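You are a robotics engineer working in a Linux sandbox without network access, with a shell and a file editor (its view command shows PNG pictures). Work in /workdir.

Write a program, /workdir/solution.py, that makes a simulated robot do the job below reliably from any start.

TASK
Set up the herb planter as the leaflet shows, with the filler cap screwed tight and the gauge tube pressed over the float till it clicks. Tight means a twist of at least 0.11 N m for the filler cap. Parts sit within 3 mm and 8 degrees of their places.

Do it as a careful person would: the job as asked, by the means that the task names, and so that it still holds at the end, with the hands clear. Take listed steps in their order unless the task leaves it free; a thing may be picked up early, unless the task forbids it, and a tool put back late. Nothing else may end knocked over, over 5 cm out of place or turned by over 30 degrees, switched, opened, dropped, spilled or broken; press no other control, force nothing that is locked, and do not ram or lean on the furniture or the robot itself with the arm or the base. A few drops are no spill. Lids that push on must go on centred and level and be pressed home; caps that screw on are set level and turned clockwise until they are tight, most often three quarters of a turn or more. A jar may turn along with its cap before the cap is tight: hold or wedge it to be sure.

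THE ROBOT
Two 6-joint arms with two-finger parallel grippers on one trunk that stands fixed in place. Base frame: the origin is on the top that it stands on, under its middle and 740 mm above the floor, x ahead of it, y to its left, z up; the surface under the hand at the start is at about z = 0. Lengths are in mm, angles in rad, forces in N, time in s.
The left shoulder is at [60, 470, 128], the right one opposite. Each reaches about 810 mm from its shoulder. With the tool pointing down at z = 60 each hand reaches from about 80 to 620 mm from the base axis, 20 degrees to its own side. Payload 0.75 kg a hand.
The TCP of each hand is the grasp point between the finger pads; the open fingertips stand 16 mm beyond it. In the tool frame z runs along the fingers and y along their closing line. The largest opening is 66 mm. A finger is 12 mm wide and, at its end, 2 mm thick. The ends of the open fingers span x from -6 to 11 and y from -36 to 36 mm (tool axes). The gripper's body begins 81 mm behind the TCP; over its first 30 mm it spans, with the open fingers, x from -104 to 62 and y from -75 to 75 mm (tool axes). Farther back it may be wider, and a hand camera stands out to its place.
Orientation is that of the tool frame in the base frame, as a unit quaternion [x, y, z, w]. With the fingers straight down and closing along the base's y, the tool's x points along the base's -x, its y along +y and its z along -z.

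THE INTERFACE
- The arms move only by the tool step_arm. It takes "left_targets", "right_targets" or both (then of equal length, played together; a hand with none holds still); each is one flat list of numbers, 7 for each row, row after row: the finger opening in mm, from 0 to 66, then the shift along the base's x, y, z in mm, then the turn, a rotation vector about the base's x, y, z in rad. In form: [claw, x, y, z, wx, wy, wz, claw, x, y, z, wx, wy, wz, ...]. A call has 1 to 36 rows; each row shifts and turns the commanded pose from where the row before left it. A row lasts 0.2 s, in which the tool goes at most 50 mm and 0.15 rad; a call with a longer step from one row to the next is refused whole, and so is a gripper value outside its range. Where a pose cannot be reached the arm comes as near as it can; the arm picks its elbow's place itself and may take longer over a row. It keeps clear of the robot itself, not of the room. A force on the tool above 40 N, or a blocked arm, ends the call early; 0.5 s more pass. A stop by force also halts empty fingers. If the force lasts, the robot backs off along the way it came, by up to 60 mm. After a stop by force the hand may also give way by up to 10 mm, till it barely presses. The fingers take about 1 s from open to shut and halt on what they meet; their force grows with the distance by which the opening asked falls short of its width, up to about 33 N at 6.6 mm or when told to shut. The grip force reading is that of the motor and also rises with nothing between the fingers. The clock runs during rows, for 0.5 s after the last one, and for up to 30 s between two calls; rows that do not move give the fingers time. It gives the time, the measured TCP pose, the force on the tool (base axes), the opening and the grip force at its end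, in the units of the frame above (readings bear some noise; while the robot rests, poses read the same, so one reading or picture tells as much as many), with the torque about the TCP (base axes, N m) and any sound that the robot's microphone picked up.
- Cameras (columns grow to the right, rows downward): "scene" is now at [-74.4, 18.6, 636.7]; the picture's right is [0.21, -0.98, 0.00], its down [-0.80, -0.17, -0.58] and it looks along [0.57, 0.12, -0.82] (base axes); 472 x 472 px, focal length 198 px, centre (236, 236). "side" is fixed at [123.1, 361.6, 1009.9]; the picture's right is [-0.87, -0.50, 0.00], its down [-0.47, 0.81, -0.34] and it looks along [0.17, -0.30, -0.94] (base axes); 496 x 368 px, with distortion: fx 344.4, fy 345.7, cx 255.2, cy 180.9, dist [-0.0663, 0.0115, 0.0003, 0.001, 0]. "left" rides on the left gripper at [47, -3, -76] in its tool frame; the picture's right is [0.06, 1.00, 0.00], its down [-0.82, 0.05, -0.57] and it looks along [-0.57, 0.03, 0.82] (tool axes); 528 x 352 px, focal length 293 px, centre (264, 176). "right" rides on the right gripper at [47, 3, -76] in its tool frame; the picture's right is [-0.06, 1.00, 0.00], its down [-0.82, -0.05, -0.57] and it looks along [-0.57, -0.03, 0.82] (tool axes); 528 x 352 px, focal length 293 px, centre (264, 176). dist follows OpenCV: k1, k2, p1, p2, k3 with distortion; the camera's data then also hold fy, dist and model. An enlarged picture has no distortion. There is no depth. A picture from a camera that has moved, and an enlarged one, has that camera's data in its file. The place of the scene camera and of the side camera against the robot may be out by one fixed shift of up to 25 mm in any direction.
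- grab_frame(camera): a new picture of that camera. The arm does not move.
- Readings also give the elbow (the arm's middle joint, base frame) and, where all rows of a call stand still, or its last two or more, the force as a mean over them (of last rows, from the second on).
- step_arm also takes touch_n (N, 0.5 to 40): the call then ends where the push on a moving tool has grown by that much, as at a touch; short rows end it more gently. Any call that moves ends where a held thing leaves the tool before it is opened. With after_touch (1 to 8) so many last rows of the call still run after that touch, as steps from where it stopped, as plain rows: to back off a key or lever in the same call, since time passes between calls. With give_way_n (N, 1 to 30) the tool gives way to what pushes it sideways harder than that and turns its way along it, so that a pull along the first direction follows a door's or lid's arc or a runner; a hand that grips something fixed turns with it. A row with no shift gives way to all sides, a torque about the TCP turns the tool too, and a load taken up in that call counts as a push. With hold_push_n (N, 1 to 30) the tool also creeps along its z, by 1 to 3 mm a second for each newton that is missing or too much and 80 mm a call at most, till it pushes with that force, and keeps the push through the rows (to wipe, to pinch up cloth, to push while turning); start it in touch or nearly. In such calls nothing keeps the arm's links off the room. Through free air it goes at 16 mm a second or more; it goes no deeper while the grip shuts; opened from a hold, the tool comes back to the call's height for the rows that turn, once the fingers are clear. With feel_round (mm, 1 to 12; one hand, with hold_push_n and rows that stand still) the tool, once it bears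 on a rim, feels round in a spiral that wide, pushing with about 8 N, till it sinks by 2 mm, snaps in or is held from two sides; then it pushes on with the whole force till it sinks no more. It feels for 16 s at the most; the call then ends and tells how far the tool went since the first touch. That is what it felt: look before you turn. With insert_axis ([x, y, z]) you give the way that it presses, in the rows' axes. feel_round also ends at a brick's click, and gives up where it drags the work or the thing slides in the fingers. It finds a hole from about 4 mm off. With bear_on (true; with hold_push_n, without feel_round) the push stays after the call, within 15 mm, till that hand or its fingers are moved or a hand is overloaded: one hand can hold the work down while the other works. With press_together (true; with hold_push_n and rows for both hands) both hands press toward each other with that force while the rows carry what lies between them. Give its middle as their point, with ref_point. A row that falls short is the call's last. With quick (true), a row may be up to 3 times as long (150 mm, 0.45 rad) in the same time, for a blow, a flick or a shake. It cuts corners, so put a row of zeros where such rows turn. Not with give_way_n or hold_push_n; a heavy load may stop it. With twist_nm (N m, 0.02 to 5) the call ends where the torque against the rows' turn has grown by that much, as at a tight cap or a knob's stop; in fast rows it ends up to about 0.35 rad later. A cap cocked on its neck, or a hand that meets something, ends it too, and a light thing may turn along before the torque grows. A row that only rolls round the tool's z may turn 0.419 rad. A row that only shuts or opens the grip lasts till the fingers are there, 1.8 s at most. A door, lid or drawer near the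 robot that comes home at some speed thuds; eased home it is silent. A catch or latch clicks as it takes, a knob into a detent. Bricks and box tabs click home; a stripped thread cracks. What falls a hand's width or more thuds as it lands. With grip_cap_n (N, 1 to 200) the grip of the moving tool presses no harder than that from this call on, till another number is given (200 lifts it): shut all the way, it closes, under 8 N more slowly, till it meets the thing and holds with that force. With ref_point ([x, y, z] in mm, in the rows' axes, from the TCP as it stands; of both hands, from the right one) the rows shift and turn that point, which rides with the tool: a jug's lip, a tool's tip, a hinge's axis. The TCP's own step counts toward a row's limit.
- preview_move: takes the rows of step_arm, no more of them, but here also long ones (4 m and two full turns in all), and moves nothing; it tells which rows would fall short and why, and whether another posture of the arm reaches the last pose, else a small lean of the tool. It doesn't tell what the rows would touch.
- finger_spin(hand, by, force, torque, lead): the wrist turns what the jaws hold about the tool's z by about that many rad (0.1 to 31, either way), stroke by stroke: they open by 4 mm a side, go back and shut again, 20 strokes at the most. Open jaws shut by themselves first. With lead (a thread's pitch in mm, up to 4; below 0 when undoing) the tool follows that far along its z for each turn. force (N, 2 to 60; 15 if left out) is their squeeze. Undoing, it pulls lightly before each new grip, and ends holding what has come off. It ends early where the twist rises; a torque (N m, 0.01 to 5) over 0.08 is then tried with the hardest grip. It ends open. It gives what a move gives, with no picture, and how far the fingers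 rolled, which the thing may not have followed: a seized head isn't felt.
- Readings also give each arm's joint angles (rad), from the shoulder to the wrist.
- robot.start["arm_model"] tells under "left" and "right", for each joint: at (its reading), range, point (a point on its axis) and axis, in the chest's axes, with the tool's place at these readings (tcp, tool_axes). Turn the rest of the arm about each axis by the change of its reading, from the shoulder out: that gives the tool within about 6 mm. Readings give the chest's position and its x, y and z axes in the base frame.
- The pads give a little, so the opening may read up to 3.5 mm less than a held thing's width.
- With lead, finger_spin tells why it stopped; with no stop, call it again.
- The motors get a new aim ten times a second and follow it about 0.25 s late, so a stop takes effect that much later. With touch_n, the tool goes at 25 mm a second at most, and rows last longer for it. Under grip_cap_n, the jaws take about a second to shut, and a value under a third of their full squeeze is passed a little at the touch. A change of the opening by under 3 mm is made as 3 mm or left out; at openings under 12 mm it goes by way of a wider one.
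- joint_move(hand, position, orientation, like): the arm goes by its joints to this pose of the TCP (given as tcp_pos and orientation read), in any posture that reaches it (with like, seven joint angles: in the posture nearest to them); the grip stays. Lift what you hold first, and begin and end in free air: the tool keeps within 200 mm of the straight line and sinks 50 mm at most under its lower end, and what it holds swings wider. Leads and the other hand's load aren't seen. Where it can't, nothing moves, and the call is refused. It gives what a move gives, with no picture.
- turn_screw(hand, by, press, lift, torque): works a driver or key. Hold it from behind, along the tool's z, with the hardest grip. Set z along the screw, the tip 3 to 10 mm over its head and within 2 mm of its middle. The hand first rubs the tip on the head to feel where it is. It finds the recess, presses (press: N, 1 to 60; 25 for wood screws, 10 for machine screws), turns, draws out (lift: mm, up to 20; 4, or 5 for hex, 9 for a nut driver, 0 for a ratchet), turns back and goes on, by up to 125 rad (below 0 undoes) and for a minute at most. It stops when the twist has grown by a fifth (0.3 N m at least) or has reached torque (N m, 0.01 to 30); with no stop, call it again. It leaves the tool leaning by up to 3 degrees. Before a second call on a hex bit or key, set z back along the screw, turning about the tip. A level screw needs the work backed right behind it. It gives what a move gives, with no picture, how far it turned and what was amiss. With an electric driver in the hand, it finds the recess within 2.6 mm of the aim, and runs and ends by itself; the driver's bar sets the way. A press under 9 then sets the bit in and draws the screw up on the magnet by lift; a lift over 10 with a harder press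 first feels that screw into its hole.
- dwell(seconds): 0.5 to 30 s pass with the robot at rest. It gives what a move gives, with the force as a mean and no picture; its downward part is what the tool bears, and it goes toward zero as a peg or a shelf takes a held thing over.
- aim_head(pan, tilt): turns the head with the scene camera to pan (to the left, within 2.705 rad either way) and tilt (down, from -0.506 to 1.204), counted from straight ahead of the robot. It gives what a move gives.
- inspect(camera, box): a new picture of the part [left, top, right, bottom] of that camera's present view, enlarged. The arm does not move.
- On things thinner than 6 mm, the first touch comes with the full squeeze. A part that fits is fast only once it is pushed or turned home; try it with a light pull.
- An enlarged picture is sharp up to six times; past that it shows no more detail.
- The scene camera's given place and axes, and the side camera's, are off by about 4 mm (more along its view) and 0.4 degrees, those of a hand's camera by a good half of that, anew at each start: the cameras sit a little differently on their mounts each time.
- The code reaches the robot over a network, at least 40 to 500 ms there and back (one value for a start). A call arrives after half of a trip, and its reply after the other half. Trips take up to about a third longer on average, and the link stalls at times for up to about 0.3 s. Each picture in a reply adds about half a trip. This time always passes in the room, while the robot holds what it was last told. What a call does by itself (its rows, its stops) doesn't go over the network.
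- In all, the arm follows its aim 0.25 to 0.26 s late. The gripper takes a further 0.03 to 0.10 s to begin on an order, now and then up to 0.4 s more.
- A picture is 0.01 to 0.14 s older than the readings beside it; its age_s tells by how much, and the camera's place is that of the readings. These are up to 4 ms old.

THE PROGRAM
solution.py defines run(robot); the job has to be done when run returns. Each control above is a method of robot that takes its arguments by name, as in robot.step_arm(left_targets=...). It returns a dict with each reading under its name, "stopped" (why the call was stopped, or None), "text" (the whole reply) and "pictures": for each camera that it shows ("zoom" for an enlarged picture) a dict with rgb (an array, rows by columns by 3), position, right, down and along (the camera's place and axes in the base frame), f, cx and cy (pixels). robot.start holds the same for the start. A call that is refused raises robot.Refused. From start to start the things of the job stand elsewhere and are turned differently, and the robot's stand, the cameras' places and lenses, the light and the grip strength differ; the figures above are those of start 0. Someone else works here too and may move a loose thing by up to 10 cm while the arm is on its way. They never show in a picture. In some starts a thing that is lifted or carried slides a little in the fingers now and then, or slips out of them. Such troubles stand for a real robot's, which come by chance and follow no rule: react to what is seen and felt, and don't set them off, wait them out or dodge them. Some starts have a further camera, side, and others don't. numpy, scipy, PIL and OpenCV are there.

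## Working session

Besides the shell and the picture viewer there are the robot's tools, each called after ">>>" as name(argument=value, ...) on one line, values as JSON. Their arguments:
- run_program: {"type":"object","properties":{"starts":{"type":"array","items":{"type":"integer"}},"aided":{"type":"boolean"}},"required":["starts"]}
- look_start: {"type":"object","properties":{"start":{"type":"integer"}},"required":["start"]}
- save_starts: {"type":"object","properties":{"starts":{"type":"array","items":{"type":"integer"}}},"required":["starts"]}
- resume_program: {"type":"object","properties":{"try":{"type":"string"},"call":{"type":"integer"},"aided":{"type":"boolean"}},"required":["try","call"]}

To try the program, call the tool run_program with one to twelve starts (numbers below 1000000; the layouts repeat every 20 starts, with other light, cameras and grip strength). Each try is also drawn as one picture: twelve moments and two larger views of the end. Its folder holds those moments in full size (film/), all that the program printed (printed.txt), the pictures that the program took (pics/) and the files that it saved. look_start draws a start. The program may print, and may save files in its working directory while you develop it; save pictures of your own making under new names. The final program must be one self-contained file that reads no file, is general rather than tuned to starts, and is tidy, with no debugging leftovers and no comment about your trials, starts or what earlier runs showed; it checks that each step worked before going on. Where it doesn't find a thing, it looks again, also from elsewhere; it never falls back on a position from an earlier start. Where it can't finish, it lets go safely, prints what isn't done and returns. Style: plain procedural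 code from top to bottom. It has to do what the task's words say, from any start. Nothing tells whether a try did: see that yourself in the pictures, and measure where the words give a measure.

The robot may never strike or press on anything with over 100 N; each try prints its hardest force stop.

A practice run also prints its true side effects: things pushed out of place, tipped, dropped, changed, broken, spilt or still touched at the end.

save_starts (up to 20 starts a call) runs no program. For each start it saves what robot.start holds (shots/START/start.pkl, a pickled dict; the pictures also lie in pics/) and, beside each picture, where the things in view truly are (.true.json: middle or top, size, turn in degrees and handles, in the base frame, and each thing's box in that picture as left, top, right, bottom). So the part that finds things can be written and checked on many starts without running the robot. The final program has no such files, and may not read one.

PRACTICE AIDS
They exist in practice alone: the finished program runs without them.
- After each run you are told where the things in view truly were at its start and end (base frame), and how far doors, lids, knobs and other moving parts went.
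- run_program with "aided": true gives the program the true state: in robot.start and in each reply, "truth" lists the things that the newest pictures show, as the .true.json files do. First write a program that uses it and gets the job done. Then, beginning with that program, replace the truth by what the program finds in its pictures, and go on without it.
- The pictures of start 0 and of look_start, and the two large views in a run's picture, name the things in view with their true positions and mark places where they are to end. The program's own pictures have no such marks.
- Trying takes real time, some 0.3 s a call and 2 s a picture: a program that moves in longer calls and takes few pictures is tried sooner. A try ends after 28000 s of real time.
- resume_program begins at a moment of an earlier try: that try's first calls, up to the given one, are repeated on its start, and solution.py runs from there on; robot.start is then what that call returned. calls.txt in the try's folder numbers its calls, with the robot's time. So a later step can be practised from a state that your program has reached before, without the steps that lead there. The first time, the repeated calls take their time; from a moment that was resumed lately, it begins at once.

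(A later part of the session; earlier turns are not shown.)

>>> run_program(starts=[233,234,235,236,237,238,239,240,241,242,243,244])

```text
start 233: the program ran to its end; ended at 1224 s after 789 calls; force stops 0; side effects: none; picture: runs/032_start233/film.png
truly, at the start (base frame, mm): herb planter middle [345.0, 120.0, 35.0], turned 10.0 degrees; orange basil pot middle [370.0, 335.0, 35.0], turned -92.0 degrees; orange basil marker middle [287.0, 432.0, 45.0], turned -92.0 degrees; small cloche middle [451.0, -217.0, 37.0], turned -84.0 degrees; blue parsley pot middle [285.0, 337.0, 35.0], turned -92.0 degrees; blue parsley marker middle [457.0, 428.0, 45.0], turned -92.0 degrees; small cloche middle [366.0, -225.0, 37.0], turned -84.0 degrees; yellow chives pot middle [455.0, 333.0, 35.0], turned -92.0 degrees; yellow chives marker middle [372.0, 430.0, 45.0], turned -92.0 degrees; small cloche middle [281.0, -234.0, 37.0], turned -84.0 degrees; red-tipped float middle [375.0, -320.0, 35.0], turned -84.0 degrees; gauge tube middle [460.0, -311.0, 38.0], turned -84.0 degrees; filler cap middle [291.0, -328.0, 13.0], turned -84.0 degrees; grey parts tray middle [371.0, 375.0, 10.0], turned -92.0 degrees; grey parts tray middle [370.0, -265.0, 8.0], turned -84.0 degrees
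truly, at the end (base frame, mm): herb planter middle [346.0, 124.0, 35.0], turned 12.0 degrees; orange basil pot middle [247.0, 86.0, 52.0], turned -110.0 degrees; orange basil marker middle [236.0, 138.0, 96.0], turned 12.0 degrees; small cloche middle [247.0, 86.0, 88.0], turned -11.0 degrees; blue parsley pot middle [316.0, 101.0, 52.0], turned -99.0 degrees; blue parsley marker middle [304.0, 153.0, 96.0], turned 12.0 degrees; small cloche middle [316.0, 101.0, 88.0], turned -52.0 degrees; yellow chives pot middle [384.0, 115.0, 52.0], turned -75.0 degrees; yellow chives marker middle [372.0, 168.0, 96.0], turned 12.0 degrees; small cloche middle [383.0, 116.0, 88.0], turned -32.0 degrees; red-tipped float middle [448.0, 175.0, 74.0], turned 21.0 degrees; gauge tube middle [448.0, 175.0, 89.0], turned -23.0 degrees; filler cap middle [459.0, 121.0, 65.0], turned 8.0 degrees; grey parts tray middle [370.0, -265.0, 8.0], turned -84.0 degrees; grey parts tray middle [370.0, 375.0, 10.0], turned -91.0 degrees
float: it is not in the fingers
tube: stopped in row 3 (left hand): the held thing left the tool; the commanded pose is now the measured one

start 234: the program ran to its end; ended at 1326 s after 804 calls; force stops 0; side effects: none; picture: runs/032_start234/film.png
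truly, at the start (base frame, mm): herb planter middle [322.0, 120.0, 35.0], turned -4.0 degrees; orange basil pot middle [367.0, 350.0, 35.0], turned -89.0 degrees; orange basil marker middle [281.0, 444.0, 45.0], turned -89.0 degrees; small cloche middle [448.0, -188.0, 37.0], turned -87.0 degrees; blue parsley pot middle [282.0, 349.0, 35.0], turned -89.0 degrees; blue parsley marker middle [451.0, 446.0, 45.0], turned -89.0 degrees; small cloche middle [363.0, -193.0, 37.0], turned -87.0 degrees; yellow chives pot middle [452.0, 351.0, 35.0], turned -89.0 degrees; yellow chives marker middle [366.0, 445.0, 45.0], turned -89.0 degrees; small cloche middle [278.0, -198.0, 37.0], turned -87.0 degrees; red-tipped float middle [369.0, -288.0, 35.0], turned -87.0 degrees; gauge tube middle [453.0, -283.0, 38.0], turned -87.0 degrees; filler cap middle [284.0, -293.0, 13.0], turned -87.0 degrees; grey parts tray middle [365.0, -233.0, 8.0], turned -87.0 degrees; planter leaflet middle [633.0, 117.0, 133.0], turned -90.0 degrees
truly, at the end (base frame, mm): herb planter middle [322.0, 124.0, 35.0], turned -2.0 degrees; orange basil pot middle [217.0, 113.0, 52.0], turned -102.0 degrees; orange basil marker middle [219.0, 166.0, 96.0], turned -2.0 degrees; small cloche middle [287.0, 110.0, 88.0], turned -28.0 degrees; blue parsley pot middle [287.0, 110.0, 52.0], turned -89.0 degrees; blue parsley marker middle [289.0, 162.0, 96.0], turned -2.0 degrees; small cloche middle [217.0, 113.0, 88.0], turned -12.0 degrees; yellow chives pot middle [357.0, 107.0, 52.0], turned -91.0 degrees; yellow chives marker middle [359.0, 159.0, 96.0], turned -2.0 degrees; small cloche middle [357.0, 107.0, 88.0], turned -34.0 degrees; red-tipped float middle [433.0, 149.0, 74.0], turned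 15.0 degrees; gauge tube middle [433.0, 149.0, 89.0], turned -2.0 degrees; filler cap middle [431.0, 94.0, 65.0], turned -72.0 degrees; grey parts tray middle [365.0, -233.0, 8.0], turned -87.0 degrees; grey parts tray middle [366.0, 390.0, 10.0], turned -89.0 degrees
cloche 3: stopped in row 5 (right hand): the held thing left the tool; the commanded pose is now the measured one

start 235: the program ran to its end; ended at 1249 s after 790 calls; force stops 0; side effects: none; picture: runs/032_start235/film.png
truly, at the start (base frame, mm): herb planter middle [349.0, 167.0, 35.0], turned 180.0 degrees; orange basil pot middle [373.0, 362.0, 35.0], turned -87.0 degrees; orange basil marker middle [283.0, 452.0, 45.0], turned -87.0 degrees; small cloche middle [447.0, -160.0, 37.0], turned -88.0 degrees; blue parsley pot middle [288.0, 357.0, 35.0], turned -87.0 degrees; blue parsley marker middle [453.0, 460.0, 45.0], turned -87.0 degrees; small cloche middle [363.0, -163.0, 37.0], turned -88.0 degrees; yellow chives pot middle [458.0, 366.0, 35.0], turned -87.0 degrees; yellow chives marker middle [368.0, 456.0, 45.0], turned -87.0 degrees; small cloche middle [278.0, -166.0, 37.0], turned -88.0 degrees; red-tipped float middle [366.0, -258.0, 35.0], turned -88.0 degrees; gauge tube middle [451.0, -255.0, 38.0], turned -88.0 degrees; filler cap middle [281.0, -261.0, 13.0], turned -88.0 degrees; grey parts tray middle [364.0, -203.0, 8.0], turned -88.0 degrees; planter leaflet middle [625.0, 71.0, 133.0], turned -92.0 degrees; grey parts tray middle [371.0, 401.0, 10.0], turned -87.0 degrees
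truly, at the end (base frame, mm): herb planter middle [349.0, 170.0, 35.0], turned 178.0 degrees; orange basil pot middle [454.0, 183.0, 52.0], turned -96.0 degrees; orange basil marker middle [453.0, 130.0, 96.0], turned -2.0 degrees; small cloche middle [454.0, 183.0, 88.0], turned -3.0 degrees; blue parsley pot middle [384.0, 185.0, 52.0], turned -89.0 degrees; blue parsley marker middle [382.0, 132.0, 96.0], turned -1.0 degrees; small cloche middle [383.0, 185.0, 88.0], turned -18.0 degrees; yellow chives pot middle [314.0, 187.0, 52.0], turned -91.0 degrees; yellow chives marker middle [312.0, 134.0, 96.0], turned -1.0 degrees; small cloche middle [315.0, 187.0, 88.0], turned -32.0 degrees; red-tipped float middle [238.0, 144.0, 74.0], turned -26.0 degrees; gauge tube middle [238.0, 144.0, 89.0], turned -17.0 degrees; filler cap middle [240.0, 199.0, 65.0], turned 0.0 degrees; grey parts tray middle [363.0, -203.0, 8.0], turned -88.0 degrees; grey parts tray middle [369.0, 401.0, 10.0], turned -87.0 degrees; planter leaflet middle [625.0, 71.0, 133.0], turned -92.0 degrees
cloche 2: it is not where it was

start 236: the program ran to its end; ended at 927 s after 698 calls; force stops 0; side effects: none; picture: runs/032_start236/film.png
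truly, at the start (base frame, mm): herb planter middle [370.0, 99.0, 35.0], turned -177.0 degrees; orange basil pot middle [356.0, 376.0, 35.0], turned -97.0 degrees; orange basil marker middle [283.0, 480.0, 45.0], turned -97.0 degrees; small cloche middle [466.0, -161.0, 37.0], turned -88.0 degrees; blue parsley pot middle [272.0, 386.0, 35.0], turned -97.0 degrees; blue parsley marker middle [452.0, 461.0, 45.0], turned -97.0 degrees; small cloche middle [381.0, -164.0, 37.0], turned -88.0 degrees; yellow chives pot middle [441.0, 366.0, 35.0], turned -97.0 degrees; yellow chives marker middle [367.0, 470.0, 45.0], turned -97.0 degrees; small cloche middle [296.0, -167.0, 37.0], turned -88.0 degrees; red-tipped float middle [384.0, -259.0, 35.0], turned -88.0 degrees; gauge tube middle [469.0, -256.0, 38.0], turned -88.0 degrees; filler cap middle [299.0, -262.0, 13.0], turned -88.0 degrees; grey parts tray middle [383.0, -204.0, 8.0], turned -88.0 degrees; grey parts tray middle [361.0, 416.0, 10.0], turned -97.0 degrees
truly, at the end (base frame, mm): herb planter middle [370.0, 102.0, 35.0], turned -178.0 degrees; orange basil pot middle [474.0, 121.0, 52.0], turned -83.0 degrees; orange basil marker middle [477.0, 68.0, 96.0], turned -178.0 degrees; small cloche middle [404.0, 119.0, 88.0], turned -26.0 degrees; blue parsley pot middle [404.0, 120.0, 52.0], turned -78.0 degrees; blue parsley marker middle [406.0, 64.0, 96.0], turned -178.0 degrees; small cloche middle [474.0, 121.0, 88.0], turned -32.0 degrees; yellow chives pot middle [335.0, 117.0, 52.0], turned -87.0 degrees; yellow chives marker middle [336.0, 63.0, 96.0], turned -178.0 degrees; small cloche middle [335.0, 118.0, 88.0], turned -47.0 degrees; red-tipped float middle [261.0, 69.0, 74.0],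 turned -93.0 degrees; gauge tube middle [261.0, 70.0, 89.0], turned -87.0 degrees; filler cap middle [259.0, 125.0, 65.0], turned 17.0 degrees; grey parts tray middle [360.0, 417.0, 10.0], turned -97.0 degrees; grey parts tray middle [382.0, -204.0, 8.0], turned -88.0 degrees

start 237: the program ran to its end; ended at 1013 s after 655 calls; force stops 0; side effects: none; picture: runs/032_start237/film.png
truly, at the start (base frame, mm): herb planter middle [378.0, 80.0, 35.0], turned -102.0 degrees; orange basil pot middle [324.0, 370.0, 35.0], turned -87.0 degrees; orange basil marker middle [234.0, 460.0, 45.0], turned -87.0 degrees; small cloche middle [400.0, -158.0, 37.0], turned -89.0 degrees; blue parsley pot middle [239.0, 365.0, 35.0], turned -87.0 degrees; blue parsley marker middle [403.0, 470.0, 45.0], turned -87.0 degrees; small cloche middle [315.0, -159.0, 37.0], turned -89.0 degrees; yellow chives pot middle [409.0, 375.0, 35.0], turned -87.0 degrees; yellow chives marker middle [319.0, 465.0, 45.0], turned -87.0 degrees; small cloche middle [230.0, -161.0, 37.0], turned -89.0 degrees; red-tipped float middle [317.0, -254.0, 35.0], turned -89.0 degrees; gauge tube middle [402.0, -253.0, 38.0], turned -89.0 degrees; filler cap middle [232.0, -256.0, 13.0], turned -89.0 degrees; planter leaflet middle [581.0, 86.0, 133.0], turned -91.0 degrees; grey parts tray middle [316.0, -199.0, 8.0], turned -89.0 degrees; grey parts tray middle [322.0, 410.0, 10.0], turned -87.0 degrees
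truly, at the end (base frame, mm): herb planter middle [373.0, 81.0, 35.0], turned -104.0 degrees; orange basil pot middle [383.0, 187.0, 52.0], turned -84.0 degrees; orange basil marker middle [434.0, 174.0, 96.0], turned -104.0 degrees; small cloche middle [349.0, 51.0, 88.0], turned -104.0 degrees; blue parsley pot middle [367.0, 119.0, 52.0], turned -115.0 degrees; blue parsley marker middle [417.0, 106.0, 96.0], turned -104.0 degrees; small cloche middle [367.0, 119.0, 88.0], turned -30.0 degrees; yellow chives pot middle [349.0, 51.0, 52.0], turned -99.0 degrees; yellow chives marker middle [401.0, 38.0, 96.0], turned -104.0 degrees; small cloche middle [383.0, 187.0, 88.0], turned -35.0 degrees; red-tipped float middle [375.0, -33.0, 74.0], turned -75.0 degrees; gauge tube middle [375.0, -33.0, 89.0], turned -69.0 degrees; filler cap middle [321.0, -20.0, 65.0], turned -42.0 degrees; grey parts tray middle [321.0, 410.0, 10.0], turned -86.0 degrees; grey parts tray middle [316.0, -200.0, 8.0], turned -89.0 degrees

start 238: the program ran to its end; ended at 970 s after 629 calls; force stops 0; side effects: none; picture: runs/032_start238/film.png
truly, at the start (base frame, mm): herb planter middle [332.0, -4.0, 35.0], turned -97.0 degrees; orange basil pot middle [321.0, 268.0, 35.0], turned -87.0 degrees; orange basil marker middle [231.0, 358.0, 45.0], turned -87.0 degrees; small cloche middle [414.0, -286.0, 37.0], turned -97.0 degrees; blue parsley pot middle [236.0, 264.0, 35.0], turned -87.0 degrees; blue parsley marker middle [401.0, 367.0, 45.0], turned -87.0 degrees; small cloche middle [330.0, -276.0, 37.0], turned -97.0 degrees; yellow chives pot middle [406.0, 272.0, 35.0], turned -87.0 degrees; yellow chives marker middle [316.0, 363.0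, 45.0], turned -87.0 degrees; small cloche middle [245.0, -265.0, 37.0], turned -97.0 degrees; red-tipped float middle [318.0, -370.0, 35.0], turned -97.0 degrees; gauge tube middle [402.0, -380.0, 38.0], turned -97.0 degrees; filler cap middle [234.0, -359.0, 13.0], turned -97.0 degrees; grey parts tray middle [319.0, 308.0, 10.0], turned -87.0 degrees; grey parts tray middle [325.0, -315.0, 8.0], turned -97.0 degrees
truly, at the end (base frame, mm): herb planter middle [326.0, -2.0, 35.0], turned -99.0 degrees; orange basil pot middle [326.0, 104.0, 52.0], turned -98.0 degrees; orange basil marker middle [379.0, 95.0, 96.0], turned -99.0 degrees; small cloche middle [317.0, 34.0, 88.0], turned -65.0 degrees; blue parsley pot middle [316.0, 35.0, 52.0], turned -84.0 degrees; blue parsley marker middle [368.0, 26.0, 96.0], turned -99.0 degrees; small cloche middle [305.0, -35.0, 88.0], turned -68.0 degrees; yellow chives pot middle [305.0, -35.0, 52.0], turned -105.0 degrees; yellow chives marker middle [357.0, -43.0, 96.0], turned -99.0 degrees; small cloche middle [327.0, 104.0, 88.0], turned -55.0 degrees; red-tipped float middle [337.0, -115.0, 74.0], turned -65.0 degrees; gauge tube middle [337.0, -115.0, 89.0], turned -62.0 degrees; filler cap middle [283.0, -107.0, 65.0], turned -39.0 degrees; grey parts tray middle [325.0, -315.0, 8.0], turned -97.0 degrees; grey parts tray middle [318.0, 308.0, 10.0], turned -87.0 degrees

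start 239: the program ran to its end; ended at 1287 s after 942 calls; force stops 0; side effects: none; picture: runs/032_start239/film.png
truly, at the start (base frame, mm): herb planter middle [426.0, 94.0, 35.0], turned 80.0 degrees; orange basil pot middle [363.0, 372.0, 35.0], turned -95.0 degrees; orange basil marker middle [286.0, 473.0, 45.0], turned -95.0 degrees; small cloche middle [451.0, -156.0, 37.0], turned -91.0 degrees; blue parsley pot middle [278.0, 379.0, 35.0], turned -95.0 degrees; blue parsley marker middle [455.0, 459.0, 45.0], turned -95.0 degrees; small cloche middle [366.0, -154.0, 37.0], turned -91.0 degrees; yellow chives pot middle [447.0, 364.0, 35.0], turned -95.0 degrees; yellow chives marker middle [371.0, 466.0, 45.0], turned -95.0 degrees; small cloche middle [281.0, -153.0, 37.0], turned -91.0 degrees; red-tipped float middle [365.0, -249.0, 35.0], turned -91.0 degrees; gauge tube middle [450.0, -251.0, 38.0], turned -91.0 degrees; filler cap middle [280.0, -248.0, 13.0], turned -91.0 degrees; planter leaflet middle [627.0, 96.0, 133.0], turned -90.0 degrees; grey parts tray middle [366.0, -194.0, 8.0], turned -91.0 degrees; grey parts tray middle [366.0, 411.0, 10.0], turned -95.0 degrees
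truly, at the end (base frame, mm): herb planter middle [424.0, 96.0, 35.0], turned 81.0 degrees; orange basil pot middle [423.0, -11.0, 52.0], turned -33.0 degrees; orange basil marker middle [371.0, -2.0, 96.0], turned 81.0 degrees; small cloche middle [446.0, 128.0, 88.0], turned -26.0 degrees; blue parsley pot middle [435.0, 59.0, 52.0], turned -105.0 degrees; blue parsley marker middle [382.0, 67.0, 96.0], turned -99.0 degrees; small cloche middle [436.0, 58.0, 88.0], turned -39.0 degrees; yellow chives pot middle [445.0, 128.0, 52.0], turned -178.0 degrees; yellow chives marker middle [393.0, 136.0, 96.0], turned 82.0 degrees; small cloche middle [423.0, -11.0, 88.0], turned -133.0 degrees; red-tipped float middle [413.0, 209.0, 74.0], turned -36.0 degrees; gauge tube middle [413.0, 209.0, 89.0], turned 4.0 degrees; filler cap middle [468.0, 200.0, 65.0], turned 20.0 degrees; grey parts tray middle [366.0, 411.0, 10.0], turned -95.0 degrees; grey parts tray middle [366.0, -194.0, 8.0], turned -91.0 degrees
yellow pot: stopped in row 5 (left hand): the held thing left the tool; the commanded pose is now the measured one

start 240: the program ran to its end; ended at 1377 s after 819 calls; force stops 0; side effects: none; picture: runs/032_start240/film.png
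truly, at the start (base frame, mm): herb planter middle [397.0, 97.0, 35.0], turned 109.0 degrees; orange basil pot middle [358.0, 384.0, 35.0], turned -90.0 degrees; orange basil marker middle [272.0, 478.0, 45.0], turned -90.0 degrees; small cloche middle [464.0, -182.0, 37.0], turned -98.0 degrees; blue parsley pot middle [273.0, 383.0, 35.0], turned -90.0 degrees; blue parsley marker middle [442.0, 480.0, 45.0], turned -90.0 degrees; small cloche middle [380.0, -169.0, 37.0], turned -98.0 degrees; yellow chives pot middle [443.0, 385.0, 35.0], turned -90.0 degrees; yellow chives marker middle [357.0, 479.0, 45.0], turned -90.0 degrees; small cloche middle [296.0, -157.0, 37.0], turned -98.0 degrees; red-tipped float middle [366.0, -263.0, 35.0], turned -98.0 degrees; gauge tube middle [450.0, -276.0, 38.0], turned -98.0 degrees; filler cap middle [282.0, -251.0, 13.0], turned -98.0 degrees; grey parts tray middle [374.0, -209.0, 8.0], turned -98.0 degrees; planter leaflet middle [629.0, 114.0, 133.0], turned -90.0 degrees
truly, at the end (base frame, mm): herb planter middle [396.0, 99.0, 35.0], turned 109.0 degrees; orange basil pot middle [445.0, 6.0, 52.0], turned -147.0 degrees; orange basil marker middle [396.0, -13.0, 96.0], turned 109.0 degrees; small cloche middle [399.0, 139.0, 88.0], turned -38.0 degrees; blue parsley pot middle [423.0, 71.0, 52.0], turned -101.0 degrees; blue parsley marker middle [373.0, 53.0, 96.0], turned -71.0 degrees; small cloche middle [424.0, 70.0, 88.0], turned -22.0 degrees; yellow chives pot middle [399.0, 138.0, 52.0], turned -82.0 degrees; yellow chives marker middle [350.0, 120.0, 96.0], turned 109.0 degrees; small cloche middle [445.0, 6.0, 88.0], turned -96.0 degrees; red-tipped float middle [332.0, 193.0, 74.0], turned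 1.0 degrees; gauge tube middle [333.0, 193.0, 89.0], turned 2.0 degrees; filler cap middle [384.0, 211.0, 65.0], turned 27.0 degrees; grey parts tray middle [357.0, 424.0, 10.0], turned -89.0 degrees; grey parts tray middle [374.0, -209.0, 8.0], turned -98.0 degrees
cap: it is not where it was

start 241: the program ran to its end; ended at 1118 s after 784 calls; force stops 0; side effects: none; picture: runs/032_start241/film.png
truly, at the start (base frame, mm): herb planter middle [370.0, 114.0, 35.0], turned -96.0 degrees; orange basil pot middle [368.0, 365.0, 35.0], turned -84.0 degrees; orange basil marker middle [273.0, 450.0, 45.0], turned -84.0 degrees; small cloche middle [458.0, -167.0, 37.0], turned -94.0 degrees; blue parsley pot middle [284.0, 356.0, 35.0], turned -84.0 degrees; blue parsley marker middle [442.0, 469.0, 45.0], turned -84.0 degrees; small cloche middle [373.0, -161.0, 37.0], turned -94.0 degrees; yellow chives pot middle [453.0, 374.0, 35.0], turned -84.0 degrees; yellow chives marker middle [358.0, 460.0, 45.0], turned -84.0 degrees; small cloche middle [289.0, -155.0, 37.0], turned -94.0 degrees; red-tipped float middle [367.0, -256.0, 35.0], turned -94.0 degrees; gauge tube middle [452.0, -261.0, 38.0], turned -94.0 degrees; filler cap middle [282.0, -250.0, 13.0], turned -94.0 degrees; grey parts tray middle [371.0, -201.0, 8.0], turned -94.0 degrees; grey parts tray middle [364.0, 405.0, 10.0], turned -84.0 degrees
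truly, at the end (base frame, mm): herb planter middle [363.0, 114.0, 35.0], turned -98.0 degrees; orange basil pot middle [362.0, 220.0, 52.0], turned -138.0 degrees; orange basil marker middle [414.0, 213.0, 96.0], turned -98.0 degrees; small cloche middle [363.0, 220.0, 88.0], turned -18.0 degrees; blue parsley pot middle [352.0, 151.0, 52.0], turned -103.0 degrees; blue parsley marker middle [404.0, 143.0, 96.0], turned -98.0 degrees; small cloche middle [353.0, 152.0, 88.0], turned -32.0 degrees; yellow chives pot middle [342.0, 81.0, 52.0], turned -109.0 degrees; yellow chives marker middle [395.0, 74.0, 96.0], turned -98.0 degrees; small cloche middle [342.0, 80.0, 88.0], turned -63.0 degrees; red-tipped float middle [376.0, 0.0, 74.0], turned -113.0 degrees; gauge tube middle [376.0, 1.0, 89.0], turned -84.0 degrees; filler cap middle [322.0, 9.0, 65.0], turned -66.0 degrees; grey parts tray middle [369.0, -201.0, 8.0], turned -94.0 degrees; grey parts tray middle [362.0, 405.0, 10.0], turned -83.0 degrees
orange pot: it is not where it was

start 242: the program ran to its end; ended at 1134 s after 832 calls; force stops 0; side effects: none; picture: runs/032_start242/film.png
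truly, at the start (base frame, mm): herb planter middle [363.0, 149.0, 35.0], turned 163.0 degrees; orange basil pot middle [364.0, 344.0, 35.0], turned -93.0 degrees; orange basil marker middle [284.0, 444.0, 45.0], turned -93.0 degrees; small cloche middle [467.0, -176.0, 37.0], turned -91.0 degrees; blue parsley pot middle [279.0, 349.0, 35.0], turned -93.0 degrees; blue parsley marker middle [454.0, 435.0, 45.0], turned -93.0 degrees; small cloche middle [382.0, -174.0, 37.0], turned -91.0 degrees; yellow chives pot middle [449.0, 340.0, 35.0], turned -93.0 degrees; yellow chives marker middle [369.0, 439.0, 45.0], turned -93.0 degrees; small cloche middle [297.0, -172.0, 37.0], turned -91.0 degrees; red-tipped float middle [380.0, -269.0, 35.0], turned -91.0 degrees; gauge tube middle [465.0, -271.0, 38.0], turned -91.0 degrees; filler cap middle [295.0, -267.0, 13.0], turned -91.0 degrees; grey parts tray middle [381.0, -214.0, 8.0], turned -91.0 degrees; grey parts tray middle [366.0, 384.0, 10.0], turned -93.0 degrees
truly, at the end (base frame, mm): herb planter middle [368.0, 157.0, 35.0], turned 159.0 degrees; orange basil pot middle [471.0, 135.0, 52.0], turned -110.0 degrees; orange basil marker middle [452.0, 85.0, 96.0], turned -21.0 degrees; small cloche middle [341.0, 185.0, 88.0], turned -22.0 degrees; blue parsley pot middle [407.0, 159.0, 52.0], turned -110.0 degrees; blue parsley marker middle [388.0, 110.0, 96.0], turned 159.0 degrees; small cloche middle [472.0, 135.0, 88.0], turned 26.0 degrees; yellow chives pot middle [341.0, 185.0, 52.0], turned -117.0 degrees; yellow chives marker middle [322.0, 135.0, 96.0], turned -21.0 degrees; small cloche middle [407.0, 159.0, 88.0], turned -28.0 degrees; red-tipped float middle [254.0, 169.0, 74.0],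 turned -22.0 degrees; gauge tube middle [255.0, 169.0, 89.0], turned -26.0 degrees; filler cap middle [274.0, 221.0, 65.0], turned 39.0 degrees; grey parts tray middle [383.0, -213.0, 8.0], turned -91.0 degrees; grey parts tray middle [365.0, 384.0, 10.0], turned -93.0 degrees
cap: it is not where it was
cloche 1: stopped in row 7 (right hand): the held thing left the tool; the commanded pose is now the measured one

start 243: the program ran to its end; ended at 2720 s after 635 calls; force stops 0; side effects: none; picture: runs/032_start243/film.png
truly, at the start (base frame, mm): herb planter middle [387.0, 110.0, 35.0], turned -98.0 degrees; orange basil pot middle [368.0, 348.0, 35.0], turned -92.0 degrees; orange basil marker middle [286.0, 446.0, 45.0], turned -92.0 degrees; small cloche middle [445.0, -150.0, 37.0], turned -90.0 degrees; blue parsley pot middle [283.0, 351.0, 35.0], turned -92.0 degrees; blue parsley marker middle [456.0, 440.0, 45.0], turned -92.0 degrees; small cloche middle [360.0, -150.0, 37.0], turned -90.0 degrees; yellow chives pot middle [453.0, 345.0, 35.0], turned -92.0 degrees; yellow chives marker middle [371.0, 443.0, 45.0], turned -92.0 degrees; small cloche middle [275.0, -150.0, 37.0], turned -90.0 degrees; red-tipped float middle [360.0, -245.0, 35.0], turned -90.0 degrees; gauge tube middle [445.0, -245.0, 38.0], turned -90.0 degrees; filler cap middle [275.0, -245.0, 13.0], turned -90.0 degrees; grey parts tray middle [360.0, -190.0, 8.0], turned -90.0 degrees; planter leaflet middle [621.0, 138.0, 133.0], turned -88.0 degrees; grey parts tray middle [369.0, 388.0, 10.0], turned -92.0 degrees
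truly, at the end (base frame, mm): herb planter middle [380.0, 113.0, 35.0], turned -101.0 degrees; orange basil pot middle [384.0, 219.0, 52.0], turned -88.0 degrees; orange basil marker middle [286.0, 446.0, 45.0], turned -92.0 degrees; small cloche middle [445.0, -150.0, 37.0], turned -90.0 degrees; blue parsley pot middle [372.0, 150.0, 52.0], turned -100.0 degrees; blue parsley marker middle [454.0, 440.0, 45.0], turned -92.0 degrees; small cloche middle [360.0, -150.0, 37.0], turned -90.0 degrees; yellow chives pot middle [483.0, 441.0, 35.0], turned 63.0 degrees; yellow chives marker middle [371.0, 443.0, 45.0], turned -92.0 degrees; small cloche middle [275.0, -150.0, 37.0], turned -90.0 degrees; red-tipped float middle [360.0, -245.0, 35.0], turned -90.0 degrees; gauge tube middle [445.0, -245.0, 38.0], turned -90.0 degrees; filler cap middle [333.0, 10.0, 65.0], turned -53.0 degrees; grey parts tray middle [360.0, -190.0, 8.0], turned -90.0 degrees; grey parts tray middle [369.0, 388.0, 10.0], turned -92.0 degrees
yellow pot: stopped in row 6 (left hand): the held thing left the tool; the commanded pose is now the measured one
yellow pot: it is not where it was
yellow pot: the yellow pot is not to be seen
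yellow pot: the yellow pot is not to be seen
yellow pot: the yellow pot is not to be seen
yellow pot: the yellow pot is not to be seen
yellow pot: the yellow pot is not to be seen
yellow pot: the yellow pot is not to be seen
yellow pot: the yellow pot is not to be seen
yellow pot: the yellow pot is not to be seen
the yellow pot does not get into its place
Not done: yellow pot, orange marker, blue marker, yellow marker, cloche 1, cloche 2, cloche 3, float, tube

start 244: the program ran to its end; ended at 1246 s after 786 calls; force stops 0; side effects: none; picture: runs/032_start244/film.png
truly, at the start (base frame, mm): herb planter middle [296.0, 159.0, 35.0], turned -162.0 degrees; orange basil pot middle [358.0, 359.0, 35.0], turned -88.0 degrees; orange basil marker middle [271.0, 451.0, 45.0], turned -88.0 degrees; small cloche middle [445.0, -150.0, 37.0], turned -90.0 degrees; blue parsley pot middle [273.0, 356.0, 35.0], turned -88.0 degrees; blue parsley marker middle [440.0, 457.0, 45.0], turned -88.0 degrees; small cloche middle [360.0, -150.0, 37.0], turned -90.0 degrees; yellow chives pot middle [443.0, 362.0, 35.0], turned -88.0 degrees; yellow chives marker middle [356.0, 454.0, 45.0], turned -88.0 degrees; small cloche middle [275.0, -150.0, 37.0], turned -90.0 degrees; red-tipped float middle [360.0, -245.0, 35.0], turned -90.0 degrees; gauge tube middle [445.0, -245.0, 38.0], turned -90.0 degrees; filler cap middle [275.0, -245.0, 13.0], turned -90.0 degrees; grey parts tray middle [360.0, -190.0, 8.0], turned -90.0 degrees; planter leaflet middle [616.0, 164.0, 133.0], turned -88.0 degrees; grey parts tray middle [357.0, 399.0, 10.0], turned -88.0 degrees
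truly, at the end (base frame, mm): herb planter middle [296.0, 161.0, 35.0], turned -163.0 degrees; orange basil pot middle [392.0, 208.0, 52.0], turned -93.0 degrees; orange basil marker middle [407.0, 156.0, 96.0], turned 17.0 degrees; small cloche middle [258.0, 167.0, 88.0], turned -22.0 degrees; blue parsley pot middle [325.0, 186.0, 52.0], turned -72.0 degrees; blue parsley marker middle [340.0, 136.0, 96.0], turned 17.0 degrees; small cloche middle [324.0, 186.0, 88.0], turned -31.0 degrees; yellow chives pot middle [257.0, 166.0, 52.0], turned -67.0 degrees; yellow chives marker middle [274.0, 115.0, 96.0], turned 17.0 degrees; small cloche middle [392.0, 208.0, 88.0], turned -101.0 degrees; red-tipped float middle [200.0, 100.0, 74.0], turned 0.0 degrees; gauge tube middle [200.0, 101.0, 89.0], turned -92.0 degrees; filler cap middle [183.0, 153.0, 65.0], turned -52.0 degrees; grey parts tray middle [360.0, -190.0, 8.0], turned -90.0 degrees; grey parts tray middle [356.0, 399.0, 10.0], turned -88.0 degrees
cap: it is not where it was
cloche 1: stopped in row 6 (right hand): the held thing left the tool; the commanded pose is now the measured one
cloche 1: stopped in row 6 (right hand): the held thing left the tool; the commanded pose is now the measured one
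```

```bash
cd /workdir && cmp solution.py dev/solution_v24.py && echo same && wc -l solution.py && cat runs/032_start243/printed.txt && ls runs/032_start243/pics | wc -l && ls runs/032_start243/pics | tail -80
```

```text
same
1523 solution.py
yellow pot: stopped in row 6 (left hand): the held thing left the tool; the commanded pose is now the measured one
yellow pot: it is not where it was
yellow pot: the yellow pot is not to be seen
yellow pot: the yellow pot is not to be seen
yellow pot: the yellow pot is not to be seen
yellow pot: the yellow pot is not to be seen
yellow pot: the yellow pot is not to be seen
yellow pot: the yellow pot is not to be seen
yellow pot: the yellow pot is not to be seen
yellow pot: the yellow pot is not to be seen
the yellow pot does not get into its place
Not done: yellow pot, orange marker, blue marker, yellow marker, cloche 1, cloche 2, cloche 3, float, tube
688
622_zoom.json
622_zoom.png
624_right.json
624_right.png
627_zoom.json
627_zoom.png
629_right.json
629_right.png
631_zoom.json
631_zoom.png
633_right.json
633_right.png
635_zoom.json
635_zoom.png
637_right.json
637_right.png
639_zoom.json
639_zoom.png
641_right.json
641_right.png
643_zoom.json
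643_zoom.png
645_right.json
645_right.png
648_zoom.json
648_zoom.png
649_zoom.json
649_zoom.png
650_zoom.json
650_zoom.png
651_zoom.json
651_zoom.png
652_zoom.json
652_zoom.png
654_left.json
654_left.png
655_zoom.json
655_zoom.png
657_zoom.json
657_zoom.png
659_left.json
659_left.png
660_zoom.json
660_zoom.png
662_zoom.json
662_zoom.png
664_left.json
664_left.png
666_zoom.json
666_zoom.png
668_left.json
668_left.png
670_zoom.json
670_zoom.png
672_left.json
672_left.png
674_zoom.json
674_zoom.png
677_right.json
677_right.png
679_zoom.json
679_zoom.png
681_right.json
681_right.png
683_zoom.json
683_zoom.png
685_right.json
685_right.png
687_zoom.json
687_zoom.png
689_right.json
689_right.png
691_zoom.json
691_zoom.png
693_right.json
693_right.png
695_zoom.json
695_zoom.png
697_right.json
697_right.png
```

```bash
cd /workdir; wc -l dev/src/*
```

```text
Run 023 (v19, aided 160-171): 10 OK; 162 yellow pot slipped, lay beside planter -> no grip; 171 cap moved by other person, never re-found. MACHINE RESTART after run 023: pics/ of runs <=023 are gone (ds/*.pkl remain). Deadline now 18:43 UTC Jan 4
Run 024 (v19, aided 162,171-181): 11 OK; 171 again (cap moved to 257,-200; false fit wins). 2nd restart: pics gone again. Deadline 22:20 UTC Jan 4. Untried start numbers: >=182
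dev/log.py now dumps find_N.pkl (re-search tiles+world) and route_N.pkl (no-grip worlds) in the run folder; they survive restarts. dev/t8.py = search every part in place
171 cause: estimated camera mount slid inside the gripper-body screen -> hand camera blind. Fixed in v20 (screens_for skips solids that enclose the eye). dev/evr.py '25_*:*' [-v|-q] = re-search test
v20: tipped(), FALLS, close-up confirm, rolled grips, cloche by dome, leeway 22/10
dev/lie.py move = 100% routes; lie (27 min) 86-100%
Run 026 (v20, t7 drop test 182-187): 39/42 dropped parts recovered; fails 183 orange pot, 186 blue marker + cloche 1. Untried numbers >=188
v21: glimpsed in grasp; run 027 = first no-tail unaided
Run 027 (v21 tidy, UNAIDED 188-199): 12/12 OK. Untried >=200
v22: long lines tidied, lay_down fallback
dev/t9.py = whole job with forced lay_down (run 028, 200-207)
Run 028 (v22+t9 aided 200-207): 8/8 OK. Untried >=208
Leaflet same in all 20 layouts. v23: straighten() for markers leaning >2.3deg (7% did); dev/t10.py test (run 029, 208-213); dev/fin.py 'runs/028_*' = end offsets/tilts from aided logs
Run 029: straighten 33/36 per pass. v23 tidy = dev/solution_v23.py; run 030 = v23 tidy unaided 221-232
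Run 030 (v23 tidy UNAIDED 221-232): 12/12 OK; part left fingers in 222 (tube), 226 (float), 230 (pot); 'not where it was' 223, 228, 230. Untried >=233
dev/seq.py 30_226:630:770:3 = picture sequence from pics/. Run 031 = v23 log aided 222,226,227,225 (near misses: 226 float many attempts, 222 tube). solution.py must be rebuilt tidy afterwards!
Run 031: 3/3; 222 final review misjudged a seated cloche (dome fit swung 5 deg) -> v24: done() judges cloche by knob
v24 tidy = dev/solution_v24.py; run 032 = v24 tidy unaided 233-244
  119 dev/src/01_head.py
   89 dev/src/02_shapes.py
  203 dev/src/03_state.py
  249 dev/src/04_vision.py
  161 dev/src/05_motion.py
  218 dev/src/06_find.py
  153 dev/src/07_plan.py
  331 dev/src/08_handle.py
 1523 total
```

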